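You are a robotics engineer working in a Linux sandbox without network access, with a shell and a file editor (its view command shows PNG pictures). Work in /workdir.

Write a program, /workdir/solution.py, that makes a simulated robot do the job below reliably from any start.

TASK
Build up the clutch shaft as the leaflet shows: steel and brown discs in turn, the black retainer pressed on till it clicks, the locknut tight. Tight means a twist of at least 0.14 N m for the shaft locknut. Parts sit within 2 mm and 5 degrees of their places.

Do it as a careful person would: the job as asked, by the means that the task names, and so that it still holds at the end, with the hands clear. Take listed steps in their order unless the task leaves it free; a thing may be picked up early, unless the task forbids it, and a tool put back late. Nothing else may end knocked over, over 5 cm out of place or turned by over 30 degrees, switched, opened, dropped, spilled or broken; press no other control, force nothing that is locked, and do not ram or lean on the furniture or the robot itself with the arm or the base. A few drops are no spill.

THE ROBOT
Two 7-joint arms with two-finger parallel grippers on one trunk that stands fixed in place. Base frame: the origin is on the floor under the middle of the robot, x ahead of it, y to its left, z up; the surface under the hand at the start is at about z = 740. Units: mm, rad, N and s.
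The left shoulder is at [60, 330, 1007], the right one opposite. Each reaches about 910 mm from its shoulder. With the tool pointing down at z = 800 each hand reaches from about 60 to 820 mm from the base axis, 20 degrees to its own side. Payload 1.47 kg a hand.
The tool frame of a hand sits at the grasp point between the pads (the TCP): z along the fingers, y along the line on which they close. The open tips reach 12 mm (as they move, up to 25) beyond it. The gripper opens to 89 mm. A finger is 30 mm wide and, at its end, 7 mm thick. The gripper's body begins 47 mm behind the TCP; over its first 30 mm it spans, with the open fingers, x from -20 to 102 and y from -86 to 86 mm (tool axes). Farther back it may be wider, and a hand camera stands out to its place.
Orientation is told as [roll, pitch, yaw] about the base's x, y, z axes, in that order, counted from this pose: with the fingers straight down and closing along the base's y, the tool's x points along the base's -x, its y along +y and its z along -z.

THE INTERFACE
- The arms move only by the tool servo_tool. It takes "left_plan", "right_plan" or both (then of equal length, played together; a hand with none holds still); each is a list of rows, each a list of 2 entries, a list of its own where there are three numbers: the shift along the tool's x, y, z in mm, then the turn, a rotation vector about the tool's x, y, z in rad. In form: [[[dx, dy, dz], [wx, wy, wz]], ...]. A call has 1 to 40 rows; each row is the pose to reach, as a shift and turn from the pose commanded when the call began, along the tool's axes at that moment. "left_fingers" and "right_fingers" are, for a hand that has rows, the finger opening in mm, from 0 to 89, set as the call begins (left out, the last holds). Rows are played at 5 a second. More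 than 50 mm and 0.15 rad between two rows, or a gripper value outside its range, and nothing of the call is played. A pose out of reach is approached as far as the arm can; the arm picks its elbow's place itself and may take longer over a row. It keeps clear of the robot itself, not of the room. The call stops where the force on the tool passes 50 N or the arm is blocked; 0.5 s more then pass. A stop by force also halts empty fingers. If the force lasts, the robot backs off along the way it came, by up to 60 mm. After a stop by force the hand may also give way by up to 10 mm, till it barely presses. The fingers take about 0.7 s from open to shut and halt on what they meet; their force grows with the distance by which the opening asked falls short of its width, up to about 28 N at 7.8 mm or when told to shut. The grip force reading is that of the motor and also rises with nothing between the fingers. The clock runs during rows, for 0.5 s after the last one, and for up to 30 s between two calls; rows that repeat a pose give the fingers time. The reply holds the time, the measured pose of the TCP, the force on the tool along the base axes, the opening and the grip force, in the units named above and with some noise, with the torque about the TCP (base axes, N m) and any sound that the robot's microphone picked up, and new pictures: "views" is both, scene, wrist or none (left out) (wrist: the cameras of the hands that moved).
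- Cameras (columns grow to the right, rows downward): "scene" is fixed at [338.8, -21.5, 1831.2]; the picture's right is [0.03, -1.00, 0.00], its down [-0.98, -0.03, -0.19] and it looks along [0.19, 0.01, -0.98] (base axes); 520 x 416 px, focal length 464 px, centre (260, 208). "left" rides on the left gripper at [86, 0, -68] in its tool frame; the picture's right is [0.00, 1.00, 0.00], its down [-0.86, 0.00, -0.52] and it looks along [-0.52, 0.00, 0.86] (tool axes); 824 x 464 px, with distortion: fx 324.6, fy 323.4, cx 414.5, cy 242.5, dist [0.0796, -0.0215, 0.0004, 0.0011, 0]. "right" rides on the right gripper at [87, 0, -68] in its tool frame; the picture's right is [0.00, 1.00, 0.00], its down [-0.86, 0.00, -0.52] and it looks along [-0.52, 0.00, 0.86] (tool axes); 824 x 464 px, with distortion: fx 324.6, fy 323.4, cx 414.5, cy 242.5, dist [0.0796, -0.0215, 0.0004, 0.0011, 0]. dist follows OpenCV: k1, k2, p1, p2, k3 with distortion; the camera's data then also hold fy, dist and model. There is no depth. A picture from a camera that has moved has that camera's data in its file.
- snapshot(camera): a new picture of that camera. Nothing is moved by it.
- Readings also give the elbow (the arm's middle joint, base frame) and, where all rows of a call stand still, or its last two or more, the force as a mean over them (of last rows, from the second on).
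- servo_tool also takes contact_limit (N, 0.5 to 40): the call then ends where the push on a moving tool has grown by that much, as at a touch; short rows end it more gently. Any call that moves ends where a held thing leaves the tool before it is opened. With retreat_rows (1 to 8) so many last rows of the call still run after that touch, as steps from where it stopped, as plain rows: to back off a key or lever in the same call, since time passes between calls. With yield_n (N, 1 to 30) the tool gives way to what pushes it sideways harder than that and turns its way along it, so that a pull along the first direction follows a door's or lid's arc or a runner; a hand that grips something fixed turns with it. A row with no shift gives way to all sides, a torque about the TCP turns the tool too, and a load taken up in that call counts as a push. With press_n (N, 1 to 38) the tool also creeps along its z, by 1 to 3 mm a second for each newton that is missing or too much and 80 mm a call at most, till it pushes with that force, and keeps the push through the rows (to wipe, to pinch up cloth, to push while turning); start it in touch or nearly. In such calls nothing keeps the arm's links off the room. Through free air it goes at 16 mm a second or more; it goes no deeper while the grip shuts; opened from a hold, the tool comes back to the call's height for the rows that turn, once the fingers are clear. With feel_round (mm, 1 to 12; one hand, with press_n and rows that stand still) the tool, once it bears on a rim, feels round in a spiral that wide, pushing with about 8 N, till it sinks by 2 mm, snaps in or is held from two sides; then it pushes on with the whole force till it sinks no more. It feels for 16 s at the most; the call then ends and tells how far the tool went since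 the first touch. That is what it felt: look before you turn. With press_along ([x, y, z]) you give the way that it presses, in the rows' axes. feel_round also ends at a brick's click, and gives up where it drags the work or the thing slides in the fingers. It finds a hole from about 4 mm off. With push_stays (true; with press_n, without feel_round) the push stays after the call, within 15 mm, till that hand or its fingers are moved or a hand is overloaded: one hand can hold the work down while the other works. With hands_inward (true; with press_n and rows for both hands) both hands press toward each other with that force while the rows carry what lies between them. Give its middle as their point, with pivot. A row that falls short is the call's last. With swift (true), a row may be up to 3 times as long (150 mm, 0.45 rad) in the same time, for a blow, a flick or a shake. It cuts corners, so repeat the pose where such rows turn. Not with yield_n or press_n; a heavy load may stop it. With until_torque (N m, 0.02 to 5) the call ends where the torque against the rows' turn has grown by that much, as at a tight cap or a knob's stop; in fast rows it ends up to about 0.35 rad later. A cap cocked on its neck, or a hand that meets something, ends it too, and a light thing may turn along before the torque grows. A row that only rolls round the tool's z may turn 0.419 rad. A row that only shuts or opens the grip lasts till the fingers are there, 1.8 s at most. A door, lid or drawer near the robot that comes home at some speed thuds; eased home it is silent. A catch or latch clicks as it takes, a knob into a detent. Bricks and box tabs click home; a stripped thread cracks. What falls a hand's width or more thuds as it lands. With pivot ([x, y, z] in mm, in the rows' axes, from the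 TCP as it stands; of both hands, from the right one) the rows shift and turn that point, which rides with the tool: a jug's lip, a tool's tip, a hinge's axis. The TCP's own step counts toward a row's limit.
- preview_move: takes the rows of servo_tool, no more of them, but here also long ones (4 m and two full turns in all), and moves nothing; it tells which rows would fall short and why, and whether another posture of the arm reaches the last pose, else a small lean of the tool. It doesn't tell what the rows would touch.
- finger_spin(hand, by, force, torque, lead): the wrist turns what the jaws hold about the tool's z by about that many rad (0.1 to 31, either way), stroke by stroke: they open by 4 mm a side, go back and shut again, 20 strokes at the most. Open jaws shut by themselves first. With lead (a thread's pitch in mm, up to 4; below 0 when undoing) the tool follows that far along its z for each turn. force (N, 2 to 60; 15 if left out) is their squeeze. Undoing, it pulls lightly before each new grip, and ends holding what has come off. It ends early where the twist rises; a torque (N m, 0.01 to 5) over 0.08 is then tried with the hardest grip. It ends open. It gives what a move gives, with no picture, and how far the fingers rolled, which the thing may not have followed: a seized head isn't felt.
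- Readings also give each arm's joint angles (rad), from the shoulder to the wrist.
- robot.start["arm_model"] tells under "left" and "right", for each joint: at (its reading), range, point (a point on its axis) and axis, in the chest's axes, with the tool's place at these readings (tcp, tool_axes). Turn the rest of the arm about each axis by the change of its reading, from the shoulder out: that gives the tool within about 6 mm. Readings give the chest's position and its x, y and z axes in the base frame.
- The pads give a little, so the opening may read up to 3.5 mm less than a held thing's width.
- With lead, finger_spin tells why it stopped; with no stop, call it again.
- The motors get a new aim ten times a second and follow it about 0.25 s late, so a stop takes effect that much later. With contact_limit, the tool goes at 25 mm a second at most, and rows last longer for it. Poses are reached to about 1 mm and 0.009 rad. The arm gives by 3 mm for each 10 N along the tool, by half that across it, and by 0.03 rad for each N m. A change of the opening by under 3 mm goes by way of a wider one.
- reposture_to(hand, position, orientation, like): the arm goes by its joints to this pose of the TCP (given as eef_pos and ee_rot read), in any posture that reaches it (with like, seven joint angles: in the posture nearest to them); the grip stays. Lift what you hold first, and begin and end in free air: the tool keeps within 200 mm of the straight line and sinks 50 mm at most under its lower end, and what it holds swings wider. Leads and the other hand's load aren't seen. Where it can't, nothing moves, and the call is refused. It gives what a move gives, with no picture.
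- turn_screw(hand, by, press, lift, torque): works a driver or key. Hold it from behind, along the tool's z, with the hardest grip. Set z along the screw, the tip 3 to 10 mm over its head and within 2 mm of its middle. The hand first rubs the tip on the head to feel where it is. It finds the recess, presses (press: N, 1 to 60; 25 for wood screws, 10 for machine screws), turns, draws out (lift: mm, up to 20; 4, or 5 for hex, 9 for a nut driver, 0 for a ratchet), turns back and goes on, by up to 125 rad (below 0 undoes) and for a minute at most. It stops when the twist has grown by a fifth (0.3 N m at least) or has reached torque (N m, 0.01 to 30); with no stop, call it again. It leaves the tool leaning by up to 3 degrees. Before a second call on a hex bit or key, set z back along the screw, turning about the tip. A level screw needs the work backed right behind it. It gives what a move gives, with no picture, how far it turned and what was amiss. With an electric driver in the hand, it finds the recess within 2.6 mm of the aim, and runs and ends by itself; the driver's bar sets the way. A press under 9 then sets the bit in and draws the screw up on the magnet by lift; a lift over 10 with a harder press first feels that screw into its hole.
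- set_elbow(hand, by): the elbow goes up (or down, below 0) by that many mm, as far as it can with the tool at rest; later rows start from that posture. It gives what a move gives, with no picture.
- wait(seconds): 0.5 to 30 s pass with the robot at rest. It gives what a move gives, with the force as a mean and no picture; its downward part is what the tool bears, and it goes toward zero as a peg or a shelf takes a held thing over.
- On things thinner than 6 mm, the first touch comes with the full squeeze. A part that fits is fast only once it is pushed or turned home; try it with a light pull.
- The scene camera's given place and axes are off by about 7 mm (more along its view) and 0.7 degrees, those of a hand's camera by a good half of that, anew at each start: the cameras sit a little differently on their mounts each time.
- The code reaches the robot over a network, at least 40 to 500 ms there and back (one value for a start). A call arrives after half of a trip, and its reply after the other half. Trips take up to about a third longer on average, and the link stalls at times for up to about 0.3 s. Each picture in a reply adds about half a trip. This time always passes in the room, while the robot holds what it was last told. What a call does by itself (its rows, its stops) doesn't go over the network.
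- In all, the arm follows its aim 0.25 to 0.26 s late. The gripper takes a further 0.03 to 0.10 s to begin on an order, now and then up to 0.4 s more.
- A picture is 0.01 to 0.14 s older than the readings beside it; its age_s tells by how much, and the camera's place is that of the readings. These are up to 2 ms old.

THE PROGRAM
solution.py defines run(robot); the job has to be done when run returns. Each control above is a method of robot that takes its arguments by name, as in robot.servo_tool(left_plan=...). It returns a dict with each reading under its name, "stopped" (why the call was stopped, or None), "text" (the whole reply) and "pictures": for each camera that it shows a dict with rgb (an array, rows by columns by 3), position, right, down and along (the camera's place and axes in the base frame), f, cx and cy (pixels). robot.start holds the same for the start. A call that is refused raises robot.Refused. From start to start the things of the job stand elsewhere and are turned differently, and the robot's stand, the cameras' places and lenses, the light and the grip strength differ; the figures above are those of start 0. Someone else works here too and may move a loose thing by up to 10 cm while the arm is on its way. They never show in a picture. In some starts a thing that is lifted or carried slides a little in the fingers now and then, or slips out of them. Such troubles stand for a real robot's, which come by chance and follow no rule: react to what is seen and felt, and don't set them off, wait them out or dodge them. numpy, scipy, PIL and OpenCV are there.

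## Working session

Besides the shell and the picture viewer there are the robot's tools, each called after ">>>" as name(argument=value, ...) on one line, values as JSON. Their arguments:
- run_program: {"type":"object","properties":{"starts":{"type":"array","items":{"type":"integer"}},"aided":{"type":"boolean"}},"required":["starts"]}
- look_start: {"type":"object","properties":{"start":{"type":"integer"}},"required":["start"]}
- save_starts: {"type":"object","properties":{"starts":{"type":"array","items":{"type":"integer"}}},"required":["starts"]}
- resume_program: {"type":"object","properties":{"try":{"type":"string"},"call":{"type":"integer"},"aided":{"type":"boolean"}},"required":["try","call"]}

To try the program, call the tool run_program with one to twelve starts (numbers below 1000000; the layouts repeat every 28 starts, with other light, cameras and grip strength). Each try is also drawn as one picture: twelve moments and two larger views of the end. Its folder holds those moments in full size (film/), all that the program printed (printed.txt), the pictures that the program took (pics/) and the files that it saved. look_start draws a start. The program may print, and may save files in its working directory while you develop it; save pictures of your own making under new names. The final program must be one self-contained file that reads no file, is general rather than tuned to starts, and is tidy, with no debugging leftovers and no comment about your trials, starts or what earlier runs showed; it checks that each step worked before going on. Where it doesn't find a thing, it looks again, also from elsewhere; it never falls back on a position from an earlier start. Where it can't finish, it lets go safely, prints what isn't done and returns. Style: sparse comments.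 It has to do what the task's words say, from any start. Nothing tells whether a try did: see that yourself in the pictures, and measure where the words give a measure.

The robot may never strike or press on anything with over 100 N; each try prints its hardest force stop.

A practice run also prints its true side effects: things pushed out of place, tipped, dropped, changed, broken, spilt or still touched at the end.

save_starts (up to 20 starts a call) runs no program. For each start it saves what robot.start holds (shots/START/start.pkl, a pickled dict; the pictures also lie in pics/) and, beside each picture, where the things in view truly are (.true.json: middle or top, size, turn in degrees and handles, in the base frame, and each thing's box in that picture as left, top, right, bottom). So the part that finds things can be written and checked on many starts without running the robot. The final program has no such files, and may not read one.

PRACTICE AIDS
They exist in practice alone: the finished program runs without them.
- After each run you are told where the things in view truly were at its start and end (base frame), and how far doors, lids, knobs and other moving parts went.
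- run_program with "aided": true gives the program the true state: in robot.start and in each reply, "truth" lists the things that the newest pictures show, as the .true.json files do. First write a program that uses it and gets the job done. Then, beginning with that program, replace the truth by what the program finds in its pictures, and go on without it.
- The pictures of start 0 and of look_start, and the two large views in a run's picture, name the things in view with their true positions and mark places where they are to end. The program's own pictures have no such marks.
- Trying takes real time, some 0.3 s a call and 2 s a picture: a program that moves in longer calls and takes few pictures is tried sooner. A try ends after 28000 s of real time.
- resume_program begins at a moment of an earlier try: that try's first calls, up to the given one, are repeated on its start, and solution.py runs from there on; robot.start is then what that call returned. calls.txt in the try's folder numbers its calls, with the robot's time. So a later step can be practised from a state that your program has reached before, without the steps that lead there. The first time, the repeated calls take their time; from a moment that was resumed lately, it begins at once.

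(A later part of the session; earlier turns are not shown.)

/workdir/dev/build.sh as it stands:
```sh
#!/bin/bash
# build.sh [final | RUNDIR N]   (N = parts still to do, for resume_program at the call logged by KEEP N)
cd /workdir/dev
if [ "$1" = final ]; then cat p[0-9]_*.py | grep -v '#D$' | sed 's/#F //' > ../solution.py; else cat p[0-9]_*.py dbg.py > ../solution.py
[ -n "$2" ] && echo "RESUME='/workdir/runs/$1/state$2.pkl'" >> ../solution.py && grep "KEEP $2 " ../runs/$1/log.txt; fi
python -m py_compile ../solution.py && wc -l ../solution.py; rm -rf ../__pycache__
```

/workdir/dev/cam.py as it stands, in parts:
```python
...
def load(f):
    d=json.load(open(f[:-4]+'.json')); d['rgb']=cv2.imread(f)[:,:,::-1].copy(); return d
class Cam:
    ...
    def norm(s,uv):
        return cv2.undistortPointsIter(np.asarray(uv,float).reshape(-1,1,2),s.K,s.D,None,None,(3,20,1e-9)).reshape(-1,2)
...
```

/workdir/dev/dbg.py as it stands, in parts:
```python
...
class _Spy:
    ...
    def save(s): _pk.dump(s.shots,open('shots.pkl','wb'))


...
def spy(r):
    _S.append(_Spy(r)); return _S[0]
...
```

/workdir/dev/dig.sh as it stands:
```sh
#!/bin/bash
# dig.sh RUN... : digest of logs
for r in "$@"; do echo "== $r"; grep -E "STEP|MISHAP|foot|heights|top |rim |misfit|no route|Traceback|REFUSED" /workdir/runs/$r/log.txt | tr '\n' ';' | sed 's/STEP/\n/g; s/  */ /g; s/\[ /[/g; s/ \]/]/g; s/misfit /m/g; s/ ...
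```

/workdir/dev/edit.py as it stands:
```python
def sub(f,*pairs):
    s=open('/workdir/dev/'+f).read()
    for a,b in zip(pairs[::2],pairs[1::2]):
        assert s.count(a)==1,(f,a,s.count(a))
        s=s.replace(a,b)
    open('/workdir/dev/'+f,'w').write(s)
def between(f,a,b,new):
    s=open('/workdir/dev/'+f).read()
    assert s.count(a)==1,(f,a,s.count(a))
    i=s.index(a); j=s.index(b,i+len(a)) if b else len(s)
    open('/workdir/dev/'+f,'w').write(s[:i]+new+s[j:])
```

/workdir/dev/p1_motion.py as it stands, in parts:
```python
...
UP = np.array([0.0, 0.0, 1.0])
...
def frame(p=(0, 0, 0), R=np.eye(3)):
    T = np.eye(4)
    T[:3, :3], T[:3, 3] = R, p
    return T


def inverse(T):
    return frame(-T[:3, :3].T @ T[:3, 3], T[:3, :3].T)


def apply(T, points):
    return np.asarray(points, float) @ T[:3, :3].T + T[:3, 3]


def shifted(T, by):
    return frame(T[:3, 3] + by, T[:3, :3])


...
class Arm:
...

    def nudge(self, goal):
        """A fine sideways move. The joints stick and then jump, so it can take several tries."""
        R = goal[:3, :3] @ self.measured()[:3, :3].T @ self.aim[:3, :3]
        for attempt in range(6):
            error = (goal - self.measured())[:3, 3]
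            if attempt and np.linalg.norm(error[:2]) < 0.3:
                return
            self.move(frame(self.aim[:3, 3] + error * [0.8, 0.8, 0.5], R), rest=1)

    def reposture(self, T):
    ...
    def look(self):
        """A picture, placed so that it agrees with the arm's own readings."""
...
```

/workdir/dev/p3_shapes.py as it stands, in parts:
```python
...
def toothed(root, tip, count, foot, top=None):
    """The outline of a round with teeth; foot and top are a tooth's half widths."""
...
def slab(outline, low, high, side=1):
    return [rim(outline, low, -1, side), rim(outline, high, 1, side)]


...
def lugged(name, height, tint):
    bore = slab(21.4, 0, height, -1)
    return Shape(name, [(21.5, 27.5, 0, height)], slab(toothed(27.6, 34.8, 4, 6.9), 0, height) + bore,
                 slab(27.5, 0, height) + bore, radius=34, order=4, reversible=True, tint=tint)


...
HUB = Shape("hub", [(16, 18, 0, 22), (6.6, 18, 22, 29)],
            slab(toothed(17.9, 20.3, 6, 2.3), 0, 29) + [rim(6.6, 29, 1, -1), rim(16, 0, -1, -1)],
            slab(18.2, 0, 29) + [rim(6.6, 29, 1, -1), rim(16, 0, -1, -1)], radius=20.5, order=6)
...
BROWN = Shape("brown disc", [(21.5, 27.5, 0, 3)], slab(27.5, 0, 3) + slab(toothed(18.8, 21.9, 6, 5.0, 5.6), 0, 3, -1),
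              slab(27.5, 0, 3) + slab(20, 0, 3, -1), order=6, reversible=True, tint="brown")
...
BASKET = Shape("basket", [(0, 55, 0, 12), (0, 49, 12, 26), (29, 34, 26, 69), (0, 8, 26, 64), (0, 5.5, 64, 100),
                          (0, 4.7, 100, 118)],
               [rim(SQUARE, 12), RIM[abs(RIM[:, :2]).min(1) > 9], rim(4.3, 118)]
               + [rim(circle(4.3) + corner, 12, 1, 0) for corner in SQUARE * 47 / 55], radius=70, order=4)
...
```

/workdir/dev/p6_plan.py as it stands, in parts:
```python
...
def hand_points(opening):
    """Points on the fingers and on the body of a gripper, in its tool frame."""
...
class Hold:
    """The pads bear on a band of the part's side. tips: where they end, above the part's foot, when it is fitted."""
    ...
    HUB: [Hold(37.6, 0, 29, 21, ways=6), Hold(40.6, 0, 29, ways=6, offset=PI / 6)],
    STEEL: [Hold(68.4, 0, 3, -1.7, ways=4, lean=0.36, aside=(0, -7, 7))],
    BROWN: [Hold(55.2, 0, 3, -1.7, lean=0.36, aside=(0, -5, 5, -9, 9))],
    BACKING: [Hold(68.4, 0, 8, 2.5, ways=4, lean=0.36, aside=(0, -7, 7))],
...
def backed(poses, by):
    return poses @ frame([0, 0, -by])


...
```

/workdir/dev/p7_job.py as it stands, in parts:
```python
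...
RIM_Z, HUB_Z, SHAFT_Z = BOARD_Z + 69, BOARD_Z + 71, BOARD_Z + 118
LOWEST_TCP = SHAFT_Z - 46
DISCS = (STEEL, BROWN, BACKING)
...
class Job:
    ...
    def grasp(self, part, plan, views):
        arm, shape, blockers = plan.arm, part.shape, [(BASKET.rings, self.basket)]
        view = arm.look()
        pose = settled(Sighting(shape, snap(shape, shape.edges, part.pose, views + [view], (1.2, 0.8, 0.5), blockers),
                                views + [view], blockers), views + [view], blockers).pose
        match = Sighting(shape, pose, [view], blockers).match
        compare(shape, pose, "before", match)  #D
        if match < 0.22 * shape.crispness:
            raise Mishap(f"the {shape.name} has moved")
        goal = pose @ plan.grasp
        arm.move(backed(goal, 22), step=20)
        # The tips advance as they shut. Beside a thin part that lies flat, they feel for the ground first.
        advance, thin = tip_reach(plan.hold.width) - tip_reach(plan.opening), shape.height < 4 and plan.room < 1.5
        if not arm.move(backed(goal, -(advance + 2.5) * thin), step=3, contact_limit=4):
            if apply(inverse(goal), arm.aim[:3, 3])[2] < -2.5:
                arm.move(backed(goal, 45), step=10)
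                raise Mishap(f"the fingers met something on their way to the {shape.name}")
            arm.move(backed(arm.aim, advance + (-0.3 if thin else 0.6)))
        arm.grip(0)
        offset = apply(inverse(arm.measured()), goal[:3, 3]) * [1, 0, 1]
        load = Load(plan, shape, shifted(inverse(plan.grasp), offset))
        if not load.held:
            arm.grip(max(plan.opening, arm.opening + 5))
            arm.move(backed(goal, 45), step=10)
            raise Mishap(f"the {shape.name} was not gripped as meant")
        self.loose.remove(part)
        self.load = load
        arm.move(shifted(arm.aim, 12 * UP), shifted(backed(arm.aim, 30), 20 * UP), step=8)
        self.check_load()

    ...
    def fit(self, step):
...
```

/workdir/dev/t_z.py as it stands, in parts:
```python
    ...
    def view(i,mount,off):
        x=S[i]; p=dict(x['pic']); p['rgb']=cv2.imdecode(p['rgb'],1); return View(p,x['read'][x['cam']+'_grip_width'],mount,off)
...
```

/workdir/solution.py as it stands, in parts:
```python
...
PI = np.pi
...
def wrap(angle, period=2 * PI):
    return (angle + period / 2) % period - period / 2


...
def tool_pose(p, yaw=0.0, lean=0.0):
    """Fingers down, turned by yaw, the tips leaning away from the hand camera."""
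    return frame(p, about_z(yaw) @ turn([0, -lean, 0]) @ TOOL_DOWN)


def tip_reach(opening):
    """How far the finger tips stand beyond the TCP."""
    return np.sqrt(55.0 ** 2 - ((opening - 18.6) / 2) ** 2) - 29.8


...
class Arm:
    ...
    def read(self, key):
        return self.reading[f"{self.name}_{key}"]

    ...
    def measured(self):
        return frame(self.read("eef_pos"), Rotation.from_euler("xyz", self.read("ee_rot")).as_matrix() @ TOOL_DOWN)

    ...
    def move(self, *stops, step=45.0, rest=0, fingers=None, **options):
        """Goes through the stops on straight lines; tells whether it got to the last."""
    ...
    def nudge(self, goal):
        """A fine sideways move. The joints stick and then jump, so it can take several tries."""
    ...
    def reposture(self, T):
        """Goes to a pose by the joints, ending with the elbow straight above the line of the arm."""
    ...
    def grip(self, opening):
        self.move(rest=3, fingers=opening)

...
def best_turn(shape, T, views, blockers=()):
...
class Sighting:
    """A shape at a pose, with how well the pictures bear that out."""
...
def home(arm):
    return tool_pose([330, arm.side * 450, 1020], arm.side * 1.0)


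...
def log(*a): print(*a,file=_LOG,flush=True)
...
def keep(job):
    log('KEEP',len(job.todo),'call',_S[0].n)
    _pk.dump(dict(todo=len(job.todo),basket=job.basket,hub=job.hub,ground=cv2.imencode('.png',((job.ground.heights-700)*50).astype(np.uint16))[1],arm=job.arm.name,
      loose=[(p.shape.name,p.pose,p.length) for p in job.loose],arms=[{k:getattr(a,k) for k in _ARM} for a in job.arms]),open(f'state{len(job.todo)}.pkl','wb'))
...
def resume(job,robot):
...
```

```bash
cd /workdir/dev; sed -n 331,660p p7_job.py
```

```text
        compare(shape, best.pose, f"in hand {fits.index(best)} {np.array([f.match for f in fits])} moved {(inverse(view.tool) @ best.pose - load.pose)[:3, 2:].T.ravel()}", best.match)  #D
        if best.match > 0.2 * shape.crispness:
            load.pose = inverse(view.tool) @ best.pose
        return view

    def set_down(self):
        """Lays the held part on a free spot, as near to upright as the hand can."""
        load, arm, terrain = self.load, self.load.arm, self.terrain()
        self.see_load()
        lean = set_down_lean(load.shape, load.pose)[0]
        lowest = apply(tool_pose([0, 0, 0], 0, lean), np.r_[hand_points(load.width)[0], load.points])[:, 2].min()
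        spots = terrain.free_spots(self.basket[:3, 3], load.shape.radius)
        reach = [np.minimum(other.slack(np.array([tool_pose(spot + 40 * UP) for spot in spots])),
                            other.slack(tool_pose([*self.basket[:2, 3], SHAFT_Z + 40]))) for other in self.arms]
        costs = np.maximum(0, 45 - np.max(reach, axis=0)) / 15 + np.linalg.norm((spots - self.basket[:3, 3])[:, :2], axis=1) / 200
        poses = []
        for spot, yaw in product(spots, np.arange(0, 2 * PI, PI / 8)):
            R = tool_pose(spot, yaw, lean)[:3, :3]
            poses.append(frame(spot - R @ load.pose[:3, 3] * [1, 1, 0] - lowest * UP, R))
        poses = np.array(poses)
        costs = np.repeat(costs, 16) + arm.strain(poses) + 0.2 * (1 - poses[:, :3, 0] @ arm.aim[:3, 0])
        costs += 0.2 * np.maximum(0, 20 - terrain.above(poses, hand_points(load.width + 14)[1]))
        for k in np.argsort(costs)[:60:5]:
            if self.travel(arm, shifted(poses[k], 30 * UP), then=[poses[k]]):
                arm.move(shifted(poses[k], 10 * UP), step=10)
                arm.move(shifted(poses[k], -5 * UP), step=1.5, contact_limit=3)
                self.check_load()
                self.loose.append(Sighting(load.shape, arm.measured() @ load.pose, []))
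                self.load = None
                arm.grip(load.width + 14)
                arm.move(shifted(backed(arm.aim, 40), 15 * UP), step=10)
                return
        raise Trouble(f"there is no place to lay the {load.shape.name} down")

    # ------------------------------------------------------------ fitting

    def see_basket(self, view, step):
        """The basket has play in its cleats, and the hub turns on the shaft."""
        blockers = [(self.load.shape.rings, view.tool @ self.load.pose)]
        blockers += [(done.shape.rings, self.seats(done)[0]) for done in STEPS[:-len(self.todo)] if done.seat > 69]
        self.basket = snap(BASKET, BASKET.edges, self.basket, [view], (1.5, 1, 0.6, 0.4), blockers,
                           (self.basket, np.eye(3), [0.7, 0.7, 0.01, 1e-4, 1e-4, 0.01]))
        compare(BASKET, self.basket, "hover", Sighting(BASKET, self.basket, [view], blockers).match)  #D
        if step.shape is BROWN:
            self.see_hub(view, self.basket, blockers)

    def see_hub(self, view, basket, blockers):
        blockers = blockers + [(BASKET.rings, basket)]
        hub = best_turn(HUB, frame([*basket[:2, 3], HUB_Z - HUB.height / 2], self.hub[:3, :3]), [view], blockers)
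        self.hub = snap(HUB, HUB.edges, hub, [view], (0.8, 0.6, 0.4), blockers,
                        (hub, np.eye(3), [0.5, 0.5, 0.01, 1e-4, 1e-4, 0.2]))
        compare(HUB, self.hub, "hover", Sighting(HUB, self.hub, [view], blockers).match)  #D

    def target(self, step, chance=0.0):
        """Poses of the tool that put the held part on its seat, the best first."""
        arm, grasp = self.load.arm, inverse(self.load.pose)
        poses = self.seat_poses(step, grasp)
        costs = self.seat_strain(arm, step, grasp) + 0.3 * (1 - poses[:, :3, 0] @ arm.aim[:3, 0])
        costs += chance * self.dice.random(len(costs))
        return [poses[k] for k in np.argsort(costs) if costs[k] < 50]

    def hover(self, step, chance):
        """Brings the held part over the shaft. Returns the tool's pose for its seat."""
        load, arm, lift = self.load, self.load.arm, (SHAFT_Z + 12 - BOARD_Z - step.seat) * UP
        if not any(self.travel(arm, shifted(pose, lift)) for pose in self.target(step, chance)):
            return None
        self.see_basket(self.see_load(), step)
        if abs(set_down_lean(load.shape, load.pose)[0]) > HOLDS[load.shape][0].lean + 0.12 or load.pose[2, 2] > -0.85:
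            return None
        return next((pose for pose in self.target(step) if self.travel(arm, shifted(pose, lift - 8 * UP))), None)

    def lowest(self, load, pose):
        """The pose, raised as far as the basket and the shaft ask."""
        tips = apply(pose, hand_points(load.width)[0])[:, 2].min()
        floor = {SPRING: RIM_Z - 14, HUB: RIM_Z + 1.5, **dict.fromkeys(DISCS, RIM_Z + 0.8)}.get(load.shape, 0)
        return shifted(pose, max(0, LOWEST_TCP - pose[2, 3], floor - tips) * UP)

    def insert(self, step, seat):
        """Lowers the held part down the shaft; tells whether it got far enough to be let go."""
        load, arm = self.load, self.load.arm
        if step.shape in DISCS:
            return self.insert_disc(step, seat)
        arm.move(self.lowest(load, shifted(seat, -1.5 * UP)), step=2, contact_limit=4)
        self.check_load()
        log("   foot", round(load.foot, 1))  #D
        if load.foot > BOARD_Z + step.entered:
            arm.move(rest=3, press_n=6, feel_round=3, press_along=(-arm.aim[2, :3]).tolist())
            arm.resync()
            self.check_load()
            log("   foot", round(load.foot, 1))  #D
        return load.foot < BOARD_Z + step.entered

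    def insert_disc(self, step, seat):
        """The fingers cannot follow a disc into the basket, so it is lined up closely before it is let go."""
        arm, low = self.load.arm, self.lowest(self.load, seat)
        above = max(0, HUB_Z + 0.5 - BOARD_Z - step.seat - (low - seat)[2, 3])
        arm.move(shifted(low, above * UP), step=2.5, contact_limit=3)
        self.check_load()
        if arm.aim[2, 3] > low[2, 3] + above + 2:
            return False
        if arm.reading["stopped"]:
            arm.move(shifted(arm.aim, 0.8 * UP))
        for attempt in range(4):
            disc, shift, angle = self.misfit(arm.look())
            log("   misfit", shift[:2], round(np.degrees(angle), 1))  #D
            if np.linalg.norm(shift) < 0.35 + 0.08 * attempt and abs(angle) < (0.05 if step.shape is BROWN else 0.012):
                break
            arm.nudge(frame(disc + shift, about_z(angle)) @ frame(-disc) @ arm.measured())
            self.check_load()
        if above > 2:
            arm.move(shifted(arm.aim, -above * UP), step=1.5, contact_limit=3)
        return True

    def misfit(self, view):
        """Where a picture shows the held disc, and the shift and turn that would set it true over the hub."""
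        shape, guess = self.load.shape, view.tool @ self.load.pose
        dump("close", shape.name, self.load.pose, self.basket, self.hub, self.load.arm)  #D
        disc = snap(shape, shape.edges, guess, [view], (0.7, 0.5, 0.4), [(BASKET.rings[3:], self.basket)],
                    (guess, view.tool[:3, :3], [1, 1, 0.05, 0.01, 0.01, 0.01]))
        basket = snap(BASKET, BASKET_RIM, self.basket, [view], (1, 0.6, 0.4), [(shape.rings, disc), (HUB.rings, self.hub)],
                      (self.basket, np.eye(3), [1, 1, 0.01, 1e-4, 1e-4, 1e-3]))
        self.see_hub(view, basket, [(shape.rings, disc)])
        log("   basket", (basket - disc)[:2, 3], "hub", (self.hub - disc)[:2, 3], "was", (self.basket - guess)[:2, 3])  #D
        middle = (basket[:3, 3] + self.hub[:3, 3]) / 2
        angle = wrap(heading(self.hub if shape is BROWN else basket) - heading(disc), 2 * PI / shape.order)
        return disc[:3, 3], (middle - disc[:3, 3]) * [1, 1, 0], angle

    def let_go(self):
        load, arm = self.load, self.load.arm
        self.load = None
        arm.grip(load.width + (4.5 if load.shape in (SPRING, RETAINER) else 7))
        arm.move(rest=1)

    def touch(self, arm, start, depth, force):
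        """Lowers the finger tips onto what is below them. Returns its height."""
        arm.move(shifted(start, -depth * UP), step=2.5, contact_limit=force)
        height = arm.measured()[2, 3] - tip_reach(arm.opening)
        arm.move(start, step=15)
        return height

    def upright(self, choices):
        """Goes to the easiest of the choices, each a list of poses, with either hand."""
        costs = [(arm.strain(np.array(poses)).max() + (arm is not self.arm) + 0.3 * (1 - poses[0][:3, 0] @ arm.aim[:3, 0]), n, k)
                 for n, arm in enumerate(self.arms) for k, poses in enumerate(choices)]
        return [(self.arms[n], choices[k]) for cost, n, k in sorted(costs) if cost < 50]

    def press_on_shaft(self, step, force):
        """Presses a part home with a finger tip on either side of the shaft. Returns the height of its top."""
        top = BOARD_Z + step.seat + step.shape.height
        opening = 19 if top < RIM_Z else 16
        z = max(top + 22, RIM_Z + 14, self.arm.aim[2, 3] - 10 if self.over_shaft(self.arm) else 0) + tip_reach(opening)
        if self.over_shaft(self.arm) and self.arm.aim[2, 2] < -0.999:
            arm, start = self.arm, frame([*self.basket[:2, 3], z], self.arm.aim[:3, :3])
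            start = frame(start[:3, 3], turn(swing(start[:3, 2], -UP)) @ start[:3, :3])
            arm.move(start, step=12)
            arm.grip(opening)
        else:
            self.withdraw()
            choices = [[tool_pose([*self.basket[:2, 3], SHAFT_Z + 38], yaw)] for yaw in np.arange(0, 2 * PI, PI / 6)]
            arm, (start,) = self.reach_any(choices, opening)
        return self.touch(arm, start, start[2, 3] - max(LOWEST_TCP, top - 4 + tip_reach(opening)), force)

    def press_through_slots(self, step, pair, force):
        """Presses a disc home with one finger, through two opposite slots. Returns the heights of its top there."""
        self.withdraw()
        opening, top = 30, BOARD_Z + step.seat + step.shape.height
        axes = frame([*self.basket[:2, 3], SHAFT_Z + 38], about_z(heading(self.basket) + pair * PI / 2))
        arm, starts = self.reach_any([[axes @ tool_pose([end * 38.5, side * (opening / 2 + 4.2), 0], flip) for end in (-1, 1)]
                                      for flip, side in product((0, PI), (-1, 1))], opening)
        heights = []
        for start in starts:
            def tips_at(z):
                return shifted(start, (z + tip_reach(opening) - start[2, 3]) * UP)

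            arm.move(start, tips_at(RIM_Z + 14), step=25)
            if arm.move(tips_at(max(RIM_Z - 7, top - 4)), step=2.5, contact_limit=force) and top < RIM_Z - 5:
                # The finger is thicker higher up, and fits the slot only with its pad close to the slot's edge.
                aside = axes[:3, 1] * np.sign(apply(inverse(axes), start[:3, 3])[1])
                arm.move(shifted(arm.aim, 6 * aside), step=0.8, contact_limit=2)
                start = frame([*(arm.aim[:2, 3] - 0.8 * aside[:2]), start[2, 3]], start[:3, :3])
                arm.move(tips_at(RIM_Z - 7), tips_at(max(LOWEST_TCP + 1 - tip_reach(opening), top - 4)),
                         step=2.5, contact_limit=force)
            heights.append(arm.measured()[2, 3] - tip_reach(arm.opening))
            arm.move(start, step=15)
        log("   heights", np.array(heights) - top)  #D
        return np.array(heights)

    def press_on_rim(self, yaw):
        """Lowers the finger tips astride the hub, which levers off a disc that is hooked on it."""
        self.withdraw()
        arm, (start,) = self.reach_any([[tool_pose([*self.basket[:2, 3], SHAFT_Z + 38], yaw + flip)] for flip in (0, PI)], 43)
        return self.touch(arm, start, start[2, 3] - tip_reach(43) - RIM_Z + 2, 6)

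    def reach_any(self, choices, opening):
        for arm, poses in self.upright(choices):
            self.use(arm)
            if self.travel(arm, poses[0], opening, then=poses[1:]):
                return arm, poses
        raise Trouble("neither hand reaches the basket")

    def over_shaft(self, arm):
        return np.linalg.norm((arm.aim - self.basket)[:2, 3]) < 25

    def withdraw(self):
        """Lifts the hand straight off the shaft."""
        arm = self.arm
        if self.over_shaft(arm) and arm.aim[2, 3] < SHAFT_Z + 36:
            arm.move(shifted(arm.aim, (SHAFT_Z + 38 - arm.aim[2, 3]) * UP), step=15)

    def press_home(self, step):
        """Presses a part onto its seat. Returns by how much its top is then too high."""
        top = BOARD_Z + step.seat + step.shape.height
        for attempt in range(4):
            excess = self.press_on_shaft(step, (12 if step.shape is RETAINER else 5) + 4 * attempt) - top
            log("   top", round(excess, 1), self.arm.heard)  #D
            if excess < 1.6:
                break
        self.withdraw()
        return excess

    def press_disc_home(self, step):
        """The same for a disc, which may hang askew. The fingers cannot get quite down to the lowest ones."""
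        top = max(BOARD_Z + step.seat + step.shape.height, LOWEST_TCP - 24)
        wanted = 2 if top < LOWEST_TCP - 23 else 1
        for attempt in range(8):
            excess = self.press_through_slots(step, attempt % 2, min(5 + 2 * attempt, 13)) - top
            wanted = wanted - 1 if abs(excess).max() < 1.6 else 2
            if not wanted or excess.max() < -1.6:
                break
            if wanted == 2 and (attempt > 1 or excess.min() < -1.6 or excess.max() > RIM_Z - top):
                height = max(self.press_on_rim(heading(self.basket) + (attempt / 2 + k) * PI / 2) for k in (0, 1))
                log("   rim", round(height, 1))  #D
                if height > RIM_Z + 2 and attempt:
                    excess = np.array([height - top])
                    break
        self.withdraw()
        return excess[abs(excess).argmax()]

    def regrip(self, load, seat, excess):
        """Takes hold again of a part that is stuck above its seat."""
        arm, stuck = load.arm, shifted(seat, excess * UP)
        goal = self.lowest(load, stuck)
        self.use(arm)
        if self.travel(arm, shifted(goal, (SHAFT_Z + 38 - goal[2, 3]) * UP), load.width + 7, then=[goal]):
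            arm.move(goal, step=2.5, contact_limit=3)
            arm.grip(0)
            load.pose = inverse(arm.measured()) @ stuck @ load.pose
            self.load = load
            if load.held:
                return
            self.let_go()
        raise Trouble(f"the {load.shape.name} is stuck above its seat")

    def tighten(self):
        arm = self.load.arm
        self.load = None
        for _ in range(8):
            reply = arm.call("finger_spin", hand=arm.name, by=12, lead=1.5, torque=NUT_TORQUE)
            arm.resync()
            if "rose to the torque" in reply["text"]:
                return
        raise Trouble("the locknut does not come tight")

    def mount(self, step, chance):
        """Puts the held part on its seat. If that fails, it is still in the hand."""
        load, shape = self.load, step.shape
        for attempt in range(4):
            seat = self.hover(step, chance + 0.6 * attempt)
            if seat is None:
                break
            if self.insert(step, seat):
                self.tighten() if shape is NUT else self.let_go()
                excess = self.press_disc_home(step) if shape in DISCS else self.press_home(step)
                if excess < -1.6:
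                    self.loose.append(Sighting(shape, seat @ load.pose, []))
                    raise Mishap(f"the {shape.name} is not on the shaft")
                if excess < 1.6:
                    self.hub = seat @ load.pose if shape is HUB else self.hub
                    return True
                self.regrip(load, seat, excess)
            load.arm.move(shifted(load.arm.aim, (SHAFT_Z + 12 - load.foot) * UP), step=10)
            self.check_load()
        return False

    def fit(self, step):
        for attempt in range(12):
            chance = 0.3 * min(attempt, 3)
            try:
                log("STEP", step.shape.name, attempt)  #D
                if self.fetch(step, chance) and self.mount(step, chance):
                    self.ground.add(apply(self.seats(step)[0], solid(step.shape)))
                    return
                self.set_down()
            except Mishap as mishap:
                print(f"Trying again: {mishap}.")
                log("MISHAP", mishap)  #D
                self.withdraw()
                if self.load:
                    self.set_down()
        raise Trouble(f"the {step.shape.name} could not be fitted")


def run(robot):
    robot = spy(robot)  #D
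    job = Job(robot)
    try:
        if not resume(job, robot):  #D
         job.survey()  #D
        #F job.survey()
        while job.todo:
            keep(job)  #D
            job.fit(job.todo[0])
            job.todo.pop(0)
        print("The clutch shaft is built up and the locknut is tight.")
    except Trouble as trouble:
        print(f"Not done: {trouble}. Still to fit: {', '.join(step.shape.name for step in job.todo)}.")
    except Exception: log(_tb.format_exc()); print(_tb.format_exc()[-600:])  #D
    robot.save()  #D
    job.withdraw()
    job.park(job.arm)
```

```bash
cd /workdir/dev; ./dig.sh 017_start2 017_start3 017_start0; grep -n "STEP\|KEEP" ../runs/017_start2/log.txt | tail -4; grep -n "STEP\|KEEP" ../runs/017_start3/log.txt | tail -4; cat x_slot.py | head -50
```

```text
== 017_start2

 piston 0; foot 786.1; top -0.2 ;
 spring 0; foot 799.1; top -0.1 ;
 retainer 0; foot 807.2; top 0.2 snap;
 hub 0; foot 828.9; foot 797.9; top 0.5 snap;
 steel 0; m[0.48 -0.09] 0.1; m[0.11 0.05] 0.1; h [16.07 17.38]; h [4.78 4.58]; h [3.78 4.48];
 brown 0; m[-0.88 -0.36] -2.6; m[-0.16 0.4] 2.6; h [1.01 1.5]; h [1.6 1.29];
 steel 0; m[0.33 0.81] -0.1; m[0.46 -0.59] -0.0; m[-0.39 0.05] -0.1; h [1.97 27.87]; rim 829.8; h [18.77 8.47]; h [1.61 25.09]; rim 822.6; h [17.88 7.98]; rim 827.0;

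Not done: the steel disc is stuck above its seat. Still to fit: steel disc, brown disc, steel disc, brown disc, backing disc, washer, pinion, bearing, locknut.
== 017_start3

 piston 0;MISHAP the piston slipped from the fingers;
 piston 1;MISHAP the piston is not where it was;
 piston 2;MISHAP the piston slipped from the fingers;
 piston 3;MISHAP the piston is not where it was;
 piston 4; foot 786.0; top -0.1 ;
 spring 0;MISHAP the spring slipped from the fingers;
 spring 1;MISHAP the spring is not where it was;
 spring 2; foot 798.0; top -0.3 thud;
 retainer 0; foot 807.3; top 0.1 thudsnap;
 hub 0;
 hub 1; foot 829.9; foot 797.1; top 0.3 thudsnap;
 steel 0;MISHAP the steel slipped from the fingers;
 steel 1; m[0.84 -0.05] 0.5; m[-1.24 0.18] 0.2; m[1. -0.02] 0.4; m[-0.87 0.25] -0.2; h [3.79 4.19]; h [3.69 3.69];
 brown 0; m[-0.55 -0.13] -1.5; m[0.38 -0.46] 1.5; m[-0.01 -0.04] -0.7; h [0.82 0.72]; h [2.22 0.52];
 steel 0; m[0.85 -0.32] 0.3; m[-0.63 -0.3] -0.2; m[0.61 0.24] 0.1; m[0.34 0.22] -0.2; h [12.1 -0.3]; h [-0.3 -0.2]; h [-0.4 -0.42];
 brown 0; m[-0.8 -0.75] 1.7; m[-0.12 0.06] -6.3; m[-0.03 -0.24] 1.3; h [-0.11 -0.01];
 steel 0; m[-1.16 -0.67] -0.6; m[0.65 2.42] 0.4; m[-0.67 -1.5] -0.1; m[0.45 -1.11] -0.2; h [0.21 -0.09];
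 brown 0; m[-0.58 0.1] -0.9; m[-0.03 -0.11] -0.1; h [0.89 -2.91]; rim 824.3; h [0.6 -0.41]; h [0. -3.12]; rim 824.5;

Trying again: the steel disc slipped from the fingers.
Not done: the brown disc is stuck above its seat. Still to fit: brown disc, backing disc, washer, pinion, bearing, locknut.
== 017_start0

 piston 0;MISHAP the piston slipped from the fingers;
 piston 1; foot 786.5; top 0.0 ;
 spring 0; foot 800.0; top -0.1 ;
 retainer 0; foot 806.8; top 0.0 snap;
 hub 0; foot 829.0; foot 796.0; top 0.7 ;
 steel 0;MISHAP the steel slipped from the fingers;
 steel 1; m[-0.38 0.27] 0.3; m[0.04 -0.03] -0.5; h [13.61 16.91]; h [4.11 4.09]; h [4.1 4.82];
 brown 0; m[-0.23 0.29] 2.4; m[0.24 -0.27] -19.6; m[-0.09 -0.55] 13.3; m[0.15 0.22] 4.6; h [1.4 1.9]; h [1.5 0.51];
 steel 0; m[-0.22 0.04] 0.1; h [-0.31 -0.41];
 brown 0; m[-1.01 -0.22] -0.5; m[0.01 -0.1] 1.4; h [-0.2 -0.11];
 steel 0;MISHAP the steel is not where it was;
 steel 1; m[-0.22 -0.56] -0.4; m[-0.15 -0.04] 0.2; h [-0.08 0.02];
 brown 0; m[-0.52 -0.51] 2.4; m[0.19 0.16] -19.1; m[0.08 -0.17] 16.0; m[-0.57 -0.05] 0.5; h [-0. 0.2];
 backing 0; m[-0.31 -0.32] -0.1; m[-0.36 0.5] -0.2; m[-0.46 -0.11] 0.4; h [0.19 -0.11];
 washer 0; foot 824.7; top 0.4 snapthud;
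 pinion 0; foot 826.4; top 0.3 ;
 bearing 0; foot 842.4; top 0.5 ;
 locknut 0;MISHAP the locknut was not gripped as meant;
 locknut 1;MISHAP the locknut was not gripped as meant;
 locknut 2;MISHAP the locknut was not gripped as meant;
 locknut 3;MISHAP the locknut was not gripped as meant;
 locknut 4;MISHAP the locknut was not gripped as meant;
 locknut 5;MISHAP the locknut was not gripped as meant;
 locknut 6;MISHAP the locknut was not gripped as meant;
 locknut 7;MISHAP the locknut was not gripped as meant;
 locknut 8;MISHAP the locknut was not gripped as meant;
 locknut 9;MISHAP the locknut was not gripped as meant;
 locknut 10;MISHAP the locknut was not gripped as meant;
 locknut 11;MISHAP the locknut was not gripped as meant;

Trying again: the locknut was not gripped as meant.
Not done: the locknut could not be fitted. Still to fit: locknut.
250:KEEP 10 call 207
251:STEP brown disc 0
314:KEEP 9 call 263
315:STEP steel disc 0
633:KEEP 7 call 553
634:STEP steel disc 0
701:KEEP 6 call 608
702:STEP brown disc 0

def run(robot):
    robot=spy(robot)
    a=Arm(robot,'right'); l=Arm(robot,'left'); l.reposture(home(l)); a.reposture(home(a))
    for yaw,slot in ((0,-1),(-PI/2,0)):
        B=np.array([555.,-20.,0])
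        axes=frame(B,about_z(yaw))
        def P(off,depth): return axes@tool_pose([-38.5,-(15+off),RIM_Z-depth+tip_reach(30)],0)
        a.move(P(5,-70),fingers=30,rest=2)
        a.move(P(5,-10))
        for depth in (4,8,11,14,17,20,24):
            off=5 if depth<10 else mid
            if not a.move(P(off,depth),step=2,contact_limit=3): print('stopped',depth)
            res=[]
            for o in (12,0):
                a.move(P(o,depth),step=0.4,contact_limit=1.8); a.move(rest=2)
                res.append(-apply(inverse(axes),a.measured()[:3,3])[1]-a.opening/2)
                f=np.linalg.norm(a.force)
                res.append(f)
                a.move(P(off,depth),step=1)
            mid=(res[0]+res[2])/2
            t=[t['centre'] for t in robot.snapshot(camera='right')['truth'] if 'basket' in t['name']]
            print(yaw,depth,np.array(res),t)
            a.move(P(mid,depth),step=1)
        a.move(P(mid,-70),step=10)
    robot.save()
```

```bash
cd /workdir/dev; cat > x_wall.py <<'EOF'

def run(robot):
    robot=spy(robot)
    a=Arm(robot,'right'); l=Arm(robot,'left'); l.reposture(home(l)); a.reposture(home(a))
    t=[t for t in robot.start['truth'] if 'basket' in t['name']][0]
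    B=np.r_[t['centre'][:2],0]; print(t['centre'],t['yaw'])
    for yaw in (0,-PI/2):
        y=yaw+wrap(np.radians(t['yaw']),PI/2)
        def P(z,w): return tool_pose(B+[0,0,z+tip_reach(w)],y)
        a.move(P(900,80),fingers=80,rest=2)
        a.move(P(830,70),step=20)
        a.move(P(812,70),step=2,contact_limit=3)
        for w in (68,65,62,0):
            a.move(rest=6,fingers=w); print(yaw,'ask',w,'read',a.opening,a.read('grasp_force'),a.force,a.read('eef_pos'))
        a.grip(76)
        a.move(P(830,70),step=5)
        for w in (70,69,68,67):
            a.move(rest=6,fingers=w); a.nudge(P(826,w))
            ok=a.move(P(812,w),step=1.5,contact_limit=2.5)
            print('  w',w,a.opening,ok,round(a.measured()[2,3]-tip_reach(w),1),a.read('eef_pos'))
            a.move(P(828,w),step=5)
        a.move(P(900,80),step=20)
    robot.save()
EOF
cat p[0-9]_*.py dbg.py x_wall.py > ../solution.py
```

```text
(no output)
```

>>> run_program(starts=[2], aided=true)

```text
start 2: the program ran to its end; ended at 117 s after 65 calls; force stops 0; side effects: none; picture: runs/018_start2/film.png
truly, at the start (base frame, mm): clutch piston middle [441.0, 101.0, 751.0], turned -115.0 degrees; green return spring middle [597.0, 281.0, 759.0], turned -16.0 degrees; splined hub middle [684.0, 6.0, 766.0], turned 142.0 degrees; lugged steel disc middle [710.0, 85.0, 762.0], turned -90.0 degrees; brown sintered disc middle [710.0, -125.0, 762.0], turned -90.0 degrees; lugged steel disc middle [640.0, 185.0, 762.0], turned -90.0 degrees; brown sintered disc middle [640.0, -225.0, 762.0], turned -90.0 degrees; lugged steel disc middle [710.0, 285.0, 762.0], turned -90.0 degrees; brown sintered disc middle [710.0, -325.0, 762.0], turned -90.0 degrees; thick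 backing disc middle [733.0, 185.0, 765.0], turned -90.0 degrees; brass thrust washer middle [530.0, -145.0, 762.0], turned -90.0 degrees; clutch pinion middle [629.0, -309.0, 760.0], turned 129.0 degrees; blue sealed bearing middle [476.0, -206.0, 757.0], turned 12.0 degrees; black spring retainer middle [500.0, 288.0, 756.0], turned -130.0 degrees; shaft locknut middle [535.0, -239.0, 759.0], turned -114.0 degrees; clutch basket middle [555.0, -20.0, 811.0], turned -90.0 degrees
truly, at the end (base frame, mm): clutch piston middle [441.0, 101.0, 751.0], turned -115.0 degrees; green return spring middle [597.0, 281.0, 759.0], turned -16.0 degrees; splined hub middle [684.0, 6.0, 766.0], turned 142.0 degrees; lugged steel disc middle [710.0, 85.0, 762.0], turned -90.0 degrees; brown sintered disc middle [710.0, -125.0, 762.0], turned -90.0 degrees; lugged steel disc middle [640.0, 185.0, 762.0], turned -90.0 degrees; brown sintered disc middle [640.0, -225.0, 762.0], turned -90.0 degrees; lugged steel disc middle [710.0, 285.0, 762.0], turned -90.0 degrees; brown sintered disc middle [710.0, -325.0, 762.0], turned -90.0 degrees; thick backing disc middle [733.0, 185.0, 765.0], turned -90.0 degrees; brass thrust washer middle [530.0, -145.0, 762.0], turned -90.0 degrees; clutch pinion middle [629.0, -309.0, 760.0], turned 129.0 degrees; blue sealed bearing middle [476.0, -206.0, 757.0], turned 12.0 degrees; black spring retainer middle [500.0, 288.0, 756.0], turned -130.0 degrees; shaft locknut middle [535.0, -239.0, 759.0], turned -114.0 degrees; clutch basket middle [555.0, -20.0, 811.0], turned -90.0 degrees
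[555.0, -20.0, 811.0] -90.0
0 ask 68 read 68.1 0.4 [0.03 0.93 0.15] [554.4, -19.9, 831.1]
0 ask 65 read 68.1 13.2 [-0.67  0.44  2.05] [554.5, -19.8, 831.1]
0 ask 62 read 68.1 27.7 [0.16 0.43 0.86] [554.5, -19.8, 831.2]
0 ask 0 read 68.1 27.3 [-0.36 -0.03  0.48] [554.5, -19.8, 831.2]
  w 70 70.1 True 812.0 [555.0, -20.2, 830.8]
  w 69 68.7 True 812.2 [555.3, -20.2, 831.3]
  w 68 68.0 False 815.8 [554.7, -19.6, 835.1]
  w 67 67.8 False 816.9 [555.4, -20.0, 836.5]
-1.5707963267948966 ask 68 read 68.1 0.1 [0.17 0.05 0.21] [554.8, -20.4, 830.4]
-1.5707963267948966 ask 65 read 68.1 13.9 [0.11 0.13 0.46] [554.8, -20.4, 830.4]
-1.5707963267948966 ask 62 read 68.1 27.7 [0.07 0.01 0.55] [554.8, -20.4, 830.3]
-1.5707963267948966 ask 0 read 68.1 28.0 [0.02 0.   0.48] [554.8, -20.4, 830.3]
  w 70 69.9 True 812.7 [555.3, -20.2, 831.5]
  w 69 69.2 True 811.6 [555.1, -20.6, 830.7]
  w 68 68.2 False 813.9 [554.8, -19.9, 833.2]
  w 67 68.1 False 815.1 [555.1, -19.8, 834.7]
```

```bash
cd /workdir/runs; grep -h "in hand" 01[4-7]*/log.txt | grep -v "in hand 0" | sed 's/in hand//; s/  */ /g; s/\[[0-9. -]*\] moved/moved/; s/\] \([a-z ]*\) \[[^]]*\]/] \1/' | cut -c1-170 | head -40; grep -h "in hand 0" 01[4-7]*/log.txt | wc -l
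```

```text
 1 moved [-0.14 0. 0.01 0.23 0.04 -0.82] steel disc tilt 8 yaw 1 m 0.69 | err [0. 0.49 0.56] true tilt 8 dyaw -0.3
 3 moved [-0.01 0. 0. 0.91 0.17 -2.91] spring tilt 1 yaw 30 m 0.70 | err [-0.44 -0.84 2.48] true tilt 0
 1 moved [ 0.01 -0. 0. -4.21 0.07 3.04] washer tilt 0 yaw 0 m 0.57 | err [ 3.46 2.05 -2.92] true tilt 0
 1 moved [-0.03 0.06 0. 0.97 0.04 -3.8 ] brown disc tilt 4 yaw 32 m 0.48 | err [1.21 0.05 2.53] true tilt 5 dyaw -0.4
 1 moved [-0. -0. 0. -0.9 -0.18 -0.97] spring tilt 0 yaw 30 m 0.63 | err [0.54 1.85 0.21] true tilt 0
 1 moved [-0.01 -0.01 0. 0.38 -0.14 -2.45] steel disc tilt 1 yaw 1 m 0.74 | err [0.45 0.08 1.65] true tilt 1 dyaw 0.7
 1 moved [-0.01 -0.01 -0. 0.26 0.45 -0.56] brown disc tilt 1 yaw 70 m 0.55 | err [ 0.48 -0.61 0.81] true tilt 0 dyaw -1.2
73
```

```bash
cd /workdir/dev; cat > /tmp/e1.py <<'EOF'
from edit import *
sub('p3_shapes.py','bore = slab(21.4, 0, height, -1)','bore = slab(21.55, 0, height, -1)','toothed(27.6, 34.8, 4, 6.9)','toothed(27.8, 35.05, 4, 6.9)')
sub('p6_plan.py','Hold(68.4, 0, 3, -1.7,','Hold(68.4, 0, 3, -0.9,','Hold(55.2, 0, 3, -1.7,','Hold(55.2, 0, 3, -0.7,')
sub('p1_motion.py','''    def nudge(self, goal):
        """A fine sideways move. The joints stick and then jump, so it can take several tries."""
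        R = goal[:3, :3] @ self.measured()[:3, :3].T @ self.aim[:3, :3]
        for attempt in range(6):
            error = (goal - self.measured())[:3, 3]
            if attempt and np.linalg.norm(error[:2]) < 0.3:
                return
            self.move(frame(self.aim[:3, 3] + error * [0.8, 0.8, 0.5], R), rest=1)
''','''    def nudge(self, goal, within=(0.3, 0.3, 2)):
        """A fine move. The joints stick and then jump, so it can take several tries."""
        R = goal[:3, :3] @ self.measured()[:3, :3].T @ self.aim[:3, :3]
        for attempt in range(6):
            error = (goal - self.measured())[:3, 3]
            if np.linalg.norm(error / within) < 1 and (attempt or np.allclose(R, self.aim[:3, :3], atol=0.008)):
                return
            self.move(frame(self.aim[:3, 3] + 0.7 * error, R), rest=1)
''')
sub('p7_job.py','''            arm.move(backed(arm.aim, advance + (-0.3 if thin else 0.6)))
        arm.grip(0)
''','''            arm.move(backed(arm.aim, advance + (-0.3 if thin else 0.6)))
        elif shape in DISCS and not thin:
            arm.nudge(goal, (1.2, 1.2, 0.35))
        arm.grip(0)
''',
'''        if best.match > 0.2 * shape.crispness:
            load.pose = inverse(view.tool) @ best.pose
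''','''        if best.match > 0.2 * shape.crispness:
            # One picture tells the distance poorly, so a small change along the line of sight is not believed.
            pose = inverse(view.tool) @ best.pose
            ray, sunk = pose[:3, 3] - apply(inverse(view.tool), view.eye), pose[2, 3] - load.pose[2, 3]
            load.pose = shifted(pose, -ray * sunk / ray[2] * (abs(sunk) < 4))
''',
'''        if step.shape is BROWN:
            self.see_hub(view, self.basket, blockers)

    def see_hub(self, view, basket, blockers):
        blockers = blockers + [(BASKET.rings, basket)]
        hub = best_turn(HUB, frame([*basket[:2, 3], HUB_Z - HUB.height / 2], self.hub[:3, :3]), [view], blockers)
''','''        if step.shape in DISCS:
            self.see_hub(view, self.basket, blockers, anew=True)

    def see_hub(self, view, basket, blockers, anew=False):
        blockers = blockers + [(BASKET.rings, basket)]
        hub = frame([*basket[:2, 3], HUB_Z - HUB.height / 2], self.hub[:3, :3])
        if anew:
            other = best_turn(HUB, hub, [view], blockers)
            matches = [Sighting(HUB, pose, [view], blockers).match for pose in (hub, other)]
            hub = other if matches[1] > matches[0] + 0.1 else hub
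''',
'''        if above > 2:
            arm.move(shifted(arm.aim, -above * UP), step=1.5, contact_limit=3)
        return True
''','''        if step.shape is not BROWN:
            arm.move(rest=3, fingers=arm.opening - 2.5)
        arm.move(frame([*arm.aim[:2, 3], max(LOWEST_TCP + 1, seat[2, 3] - 1)], arm.aim[:3, :3]), step=1.2, contact_limit=3 if step.shape is BROWN else 8)
        log("   foot", round(self.load.foot, 1), "w", arm.opening, "tips", round(apply(arm.measured(), hand_points(arm.opening)[0])[:, 2].min(), 1))  #D
        arm.look()  #D
        return True
''')
EOF
PYTHONPATH=. python /tmp/e1.py; cat > x_one.py <<'EOF'

def run(robot):
    robot=spy(robot); job=Job(robot); resume(job,robot)
    try:
        for _ in range(COUNT):
            keep(job); job.fit(job.todo[0]); job.todo.pop(0)
    except Exception: log(_tb.format_exc()); print(_tb.format_exc()[-600:])
    robot.save()
EOF
./build.sh 017_start2 11; cat x_one.py >> ../solution.py; echo "COUNT=3" >> ../solution.py
```

```text
KEEP 11 call 142
1861 ../solution.py
```

>>> resume_program(try="017_start2", call=142, aided=true)

```text
start 2: the program ran to its end; ended at 743 s after 268 calls; force stops 0; side effects: none; picture: runs/019_start2/film.png
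truly, at the start (base frame, mm): clutch piston middle [441.0, 101.0, 751.0], turned -115.0 degrees; green return spring middle [597.0, 281.0, 759.0], turned -16.0 degrees; splined hub middle [684.0, 6.0, 766.0], turned 142.0 degrees; lugged steel disc middle [710.0, 85.0, 762.0], turned -90.0 degrees; brown sintered disc middle [710.0, -125.0, 762.0], turned -90.0 degrees; lugged steel disc middle [640.0, 185.0, 762.0], turned -90.0 degrees; brown sintered disc middle [640.0, -225.0, 762.0], turned -90.0 degrees; lugged steel disc middle [710.0, 285.0, 762.0], turned -90.0 degrees; brown sintered disc middle [710.0, -325.0, 762.0], turned -90.0 degrees; thick backing disc middle [733.0, 185.0, 765.0], turned -90.0 degrees; brass thrust washer middle [530.0, -145.0, 762.0], turned -90.0 degrees; clutch pinion middle [629.0, -309.0, 760.0], turned 129.0 degrees; blue sealed bearing middle [476.0, -206.0, 757.0], turned 12.0 degrees; black spring retainer middle [500.0, 288.0, 756.0], turned -130.0 degrees; shaft locknut middle [535.0, -239.0, 759.0], turned -114.0 degrees; clutch basket middle [555.0, -20.0, 811.0], turned -90.0 degrees
truly, at the end (base frame, mm): splined hub middle [555.0, -21.0, 809.0], turned 119.0 degrees; lugged steel disc middle [710.0, 85.0, 762.0], turned -90.0 degrees; brown sintered disc middle [710.0, -125.0, 762.0], turned -90.0 degrees; lugged steel disc middle [554.0, -21.0, 800.0], turned -90.0 degrees; brown sintered disc middle [640.0, -225.0, 762.0], turned -90.0 degrees; lugged steel disc middle [555.0, -21.0, 794.0], turned -90.0 degrees; brown sintered disc middle [556.0, -21.0, 797.0], turned -66.0 degrees; thick backing disc middle [733.0, 185.0, 765.0], turned -90.0 degrees; brass thrust washer middle [530.0, -145.0, 762.0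], turned -90.0 degrees; clutch pinion middle [629.0, -309.0, 760.0], turned 129.0 degrees; blue sealed bearing middle [476.0, -206.0, 757.0], turned 12.0 degrees; shaft locknut middle [535.0, -239.0, 759.0], turned -114.0 degrees; clutch basket middle [555.0, -20.0, 811.0], turned -90.0 degrees; clutch kit board middle [625.0, -20.0, 751.0], turned -90.0 degrees; clutch leaflet middle [885.0, -20.0, 873.0], turned -90.0 degrees; orange cloth middle [561.0, -548.0, 758.0], its own corners [[546.0, -565.0, 741.0], [500.0, -489.0, 741.0], [581.0, -458.0, 741.0], [600.0, -623.0, 741.0]], 26% lying open
```

```bash
cd /workdir/dev; ./dig.sh 019_start2; grep -n -B9 "   foot" ../runs/019_start2/log.txt | grep -v "pic\|basket\|hover" | cut -c1-190
```

```text
== 019_start2

 steel 0; m[0.02 0.74] -0.0; m[-0.34 -0.24] -0.0; foot 818.1 w 68.0 tips 816.4; h [3.88 15.09]; h [4.6 4.6]; h [11.89 13.6]; rim 821.1; h [4.59 3.89]; h [3.61 5.01];
 brown 0; m[-0.74 0.19] 0.1; m[0.03 -0.21] 0.0; foot 822.1 w 53.3 tips 821.1; h [0.72 1.72]; h [1.32 1.32];
 steel 0; m[0.77 0.67] -0.5; m[-0.58 -0.1] -0.1; m[0.25 0.77] 0.3; m[-0.17 -0.59] 0.0; foot 816.5 w 68.2 tips 815.5; h [3.32 -0.08]; h [-0.18 -0.38]; h [-0.38 5.32]; rim 821.1; h [-0.19 -0.19]; h [-0.29 -0.39];

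27-      #21 288s l servo [555.5, -19.7, 842.4] [0.009, 0.019, 1.571] F [0.2, 0.7, 0.0] w 68.0 28.0 q [ 0.47  0.59  0.17 -0.09 -0.91] 
28-      #22 289s l servo [555.7, -18.6, 842.2] [0.009, 0.019, 1.572] F [-0.3, 0.8, -0.8] w 68.0 28.1 q [ 0.47  0.59  0.17 -0.09 -0.91] 
29-      #23 290s l servo [555.6, -18.6, 842.2] [0.009, 0.019, 1.571] F [-0.5, -0.1, -0.8] w 68.0 28.0 q [ 0.47  0.59  0.17 -0.09 -0.91] 
33-   misfit [-0.34 -0.24] -0.0
34-      #25 292s l servo [555.6, -18.6, 842.1] [0.009, 0.019, 1.571] F [0.5, -0.6, -0.9] w 68.0 9.8 q [ 0.47  0.59  0.17 -0.09 -0.91] 
35-      #26 294s l servo [555.3, -19.2, 836.4] [0.009, 0.019, 1.572] F [-1.2, -0.5, 1.4] w 68.0 9.4 q [ 0.47  0.59  0.17 -0.09 -0.91] stopped in row 11 (left hand): touch
36:   foot 818.1 w 68.0 tips 816.4
--
134-   misfit [-0.74  0.19] 0.1
135-      #121 481s r servo [555.8, -19.3, 844.5] [0.0, -0.009, -2.358] F [-0.1, -0.9, -0.6] w 53.3 28.2 q [ 1.04  0.6  -0.59  0.38 -0.46] 
139-   misfit [ 0.03 -0.21] 0.0
140-      #123 482s r servo [555.9, -19.0, 843.6] [0.0, -0.009, -2.358] F [-0.6, -0.2, 0.1] w 53.3 28.4 q [ 1.04  0.6  -0.59  0.38 -0.46] stopped in row 3 (right hand): touch
141:   foot 822.1 w 53.3 tips 821.1
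--
220-   misfit [-0.17 -0.59] 0.0
221-      #189 582s l servo [555.4, -19.2, 842.8] [-0.008, 0.016, 1.574] F [0.5, 0.3, 0.6] w 68.2 27.6 q [ 0.81  0.59 -0.25  0.18 -1.07] 
222-      #190 584s l servo [555.0, -20.2, 842.4] [-0.008, 0.016, 1.574] F [0.5, -0.3, -0.7] w 68.2 27.3 q [ 0.82  0.59 -0.25  0.18 -1.06] 
223-      #191 585s l servo [555.0, -20.1, 842.5] [-0.008, 0.016, 1.574] F [-0.5, 0.6, -0.2] w 68.2 27.9 q [ 0.82  0.59 -0.25  0.18 -1.06] 
224-      #192 586s l servo [555.3, -19.2, 842.4] [-0.008, 0.016, 1.574] F [0.2, -0.1, -0.7] w 68.2 27.8 q [ 0.81  0.59 -0.25  0.18 -1.07] 
225-      #193 587s l servo [555.3, -19.2, 843.4] [-0.01, 0.016, 1.574] F [0.2, 0.2, -0.8] w 68.2 27.9 q [ 0.81  0.58 -0.25  0.18 -1.07] 
226-      #194 588s l servo [554.9, -20.4, 843.2] [-0.008, 0.016, 1.574] F [0.5, -0.5, 0.0] w 68.2 27.5 q [ 0.82  0.59 -0.25  0.18 -1.06] 
227-      #195 589s l servo [555.2, -19.8, 842.9] [-0.016, 0.014, 1.574] F [1.0, -0.6, 0.1] w 68.2 8.4 q [ 0.82  0.58 -0.25  0.17 -1.06] 
228-      #196 592s l servo [554.8, -20.3, 835.6] [-0.014, 0.014, 1.574] F [1.6, -1.4, -1.1] w 68.2 9.1 q [ 0.81  0.59 -0.25  0.18 -1.06] stopped in row 11 (left hand): touch
229:   foot 816.5 w 68.2 tips 815.5
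```

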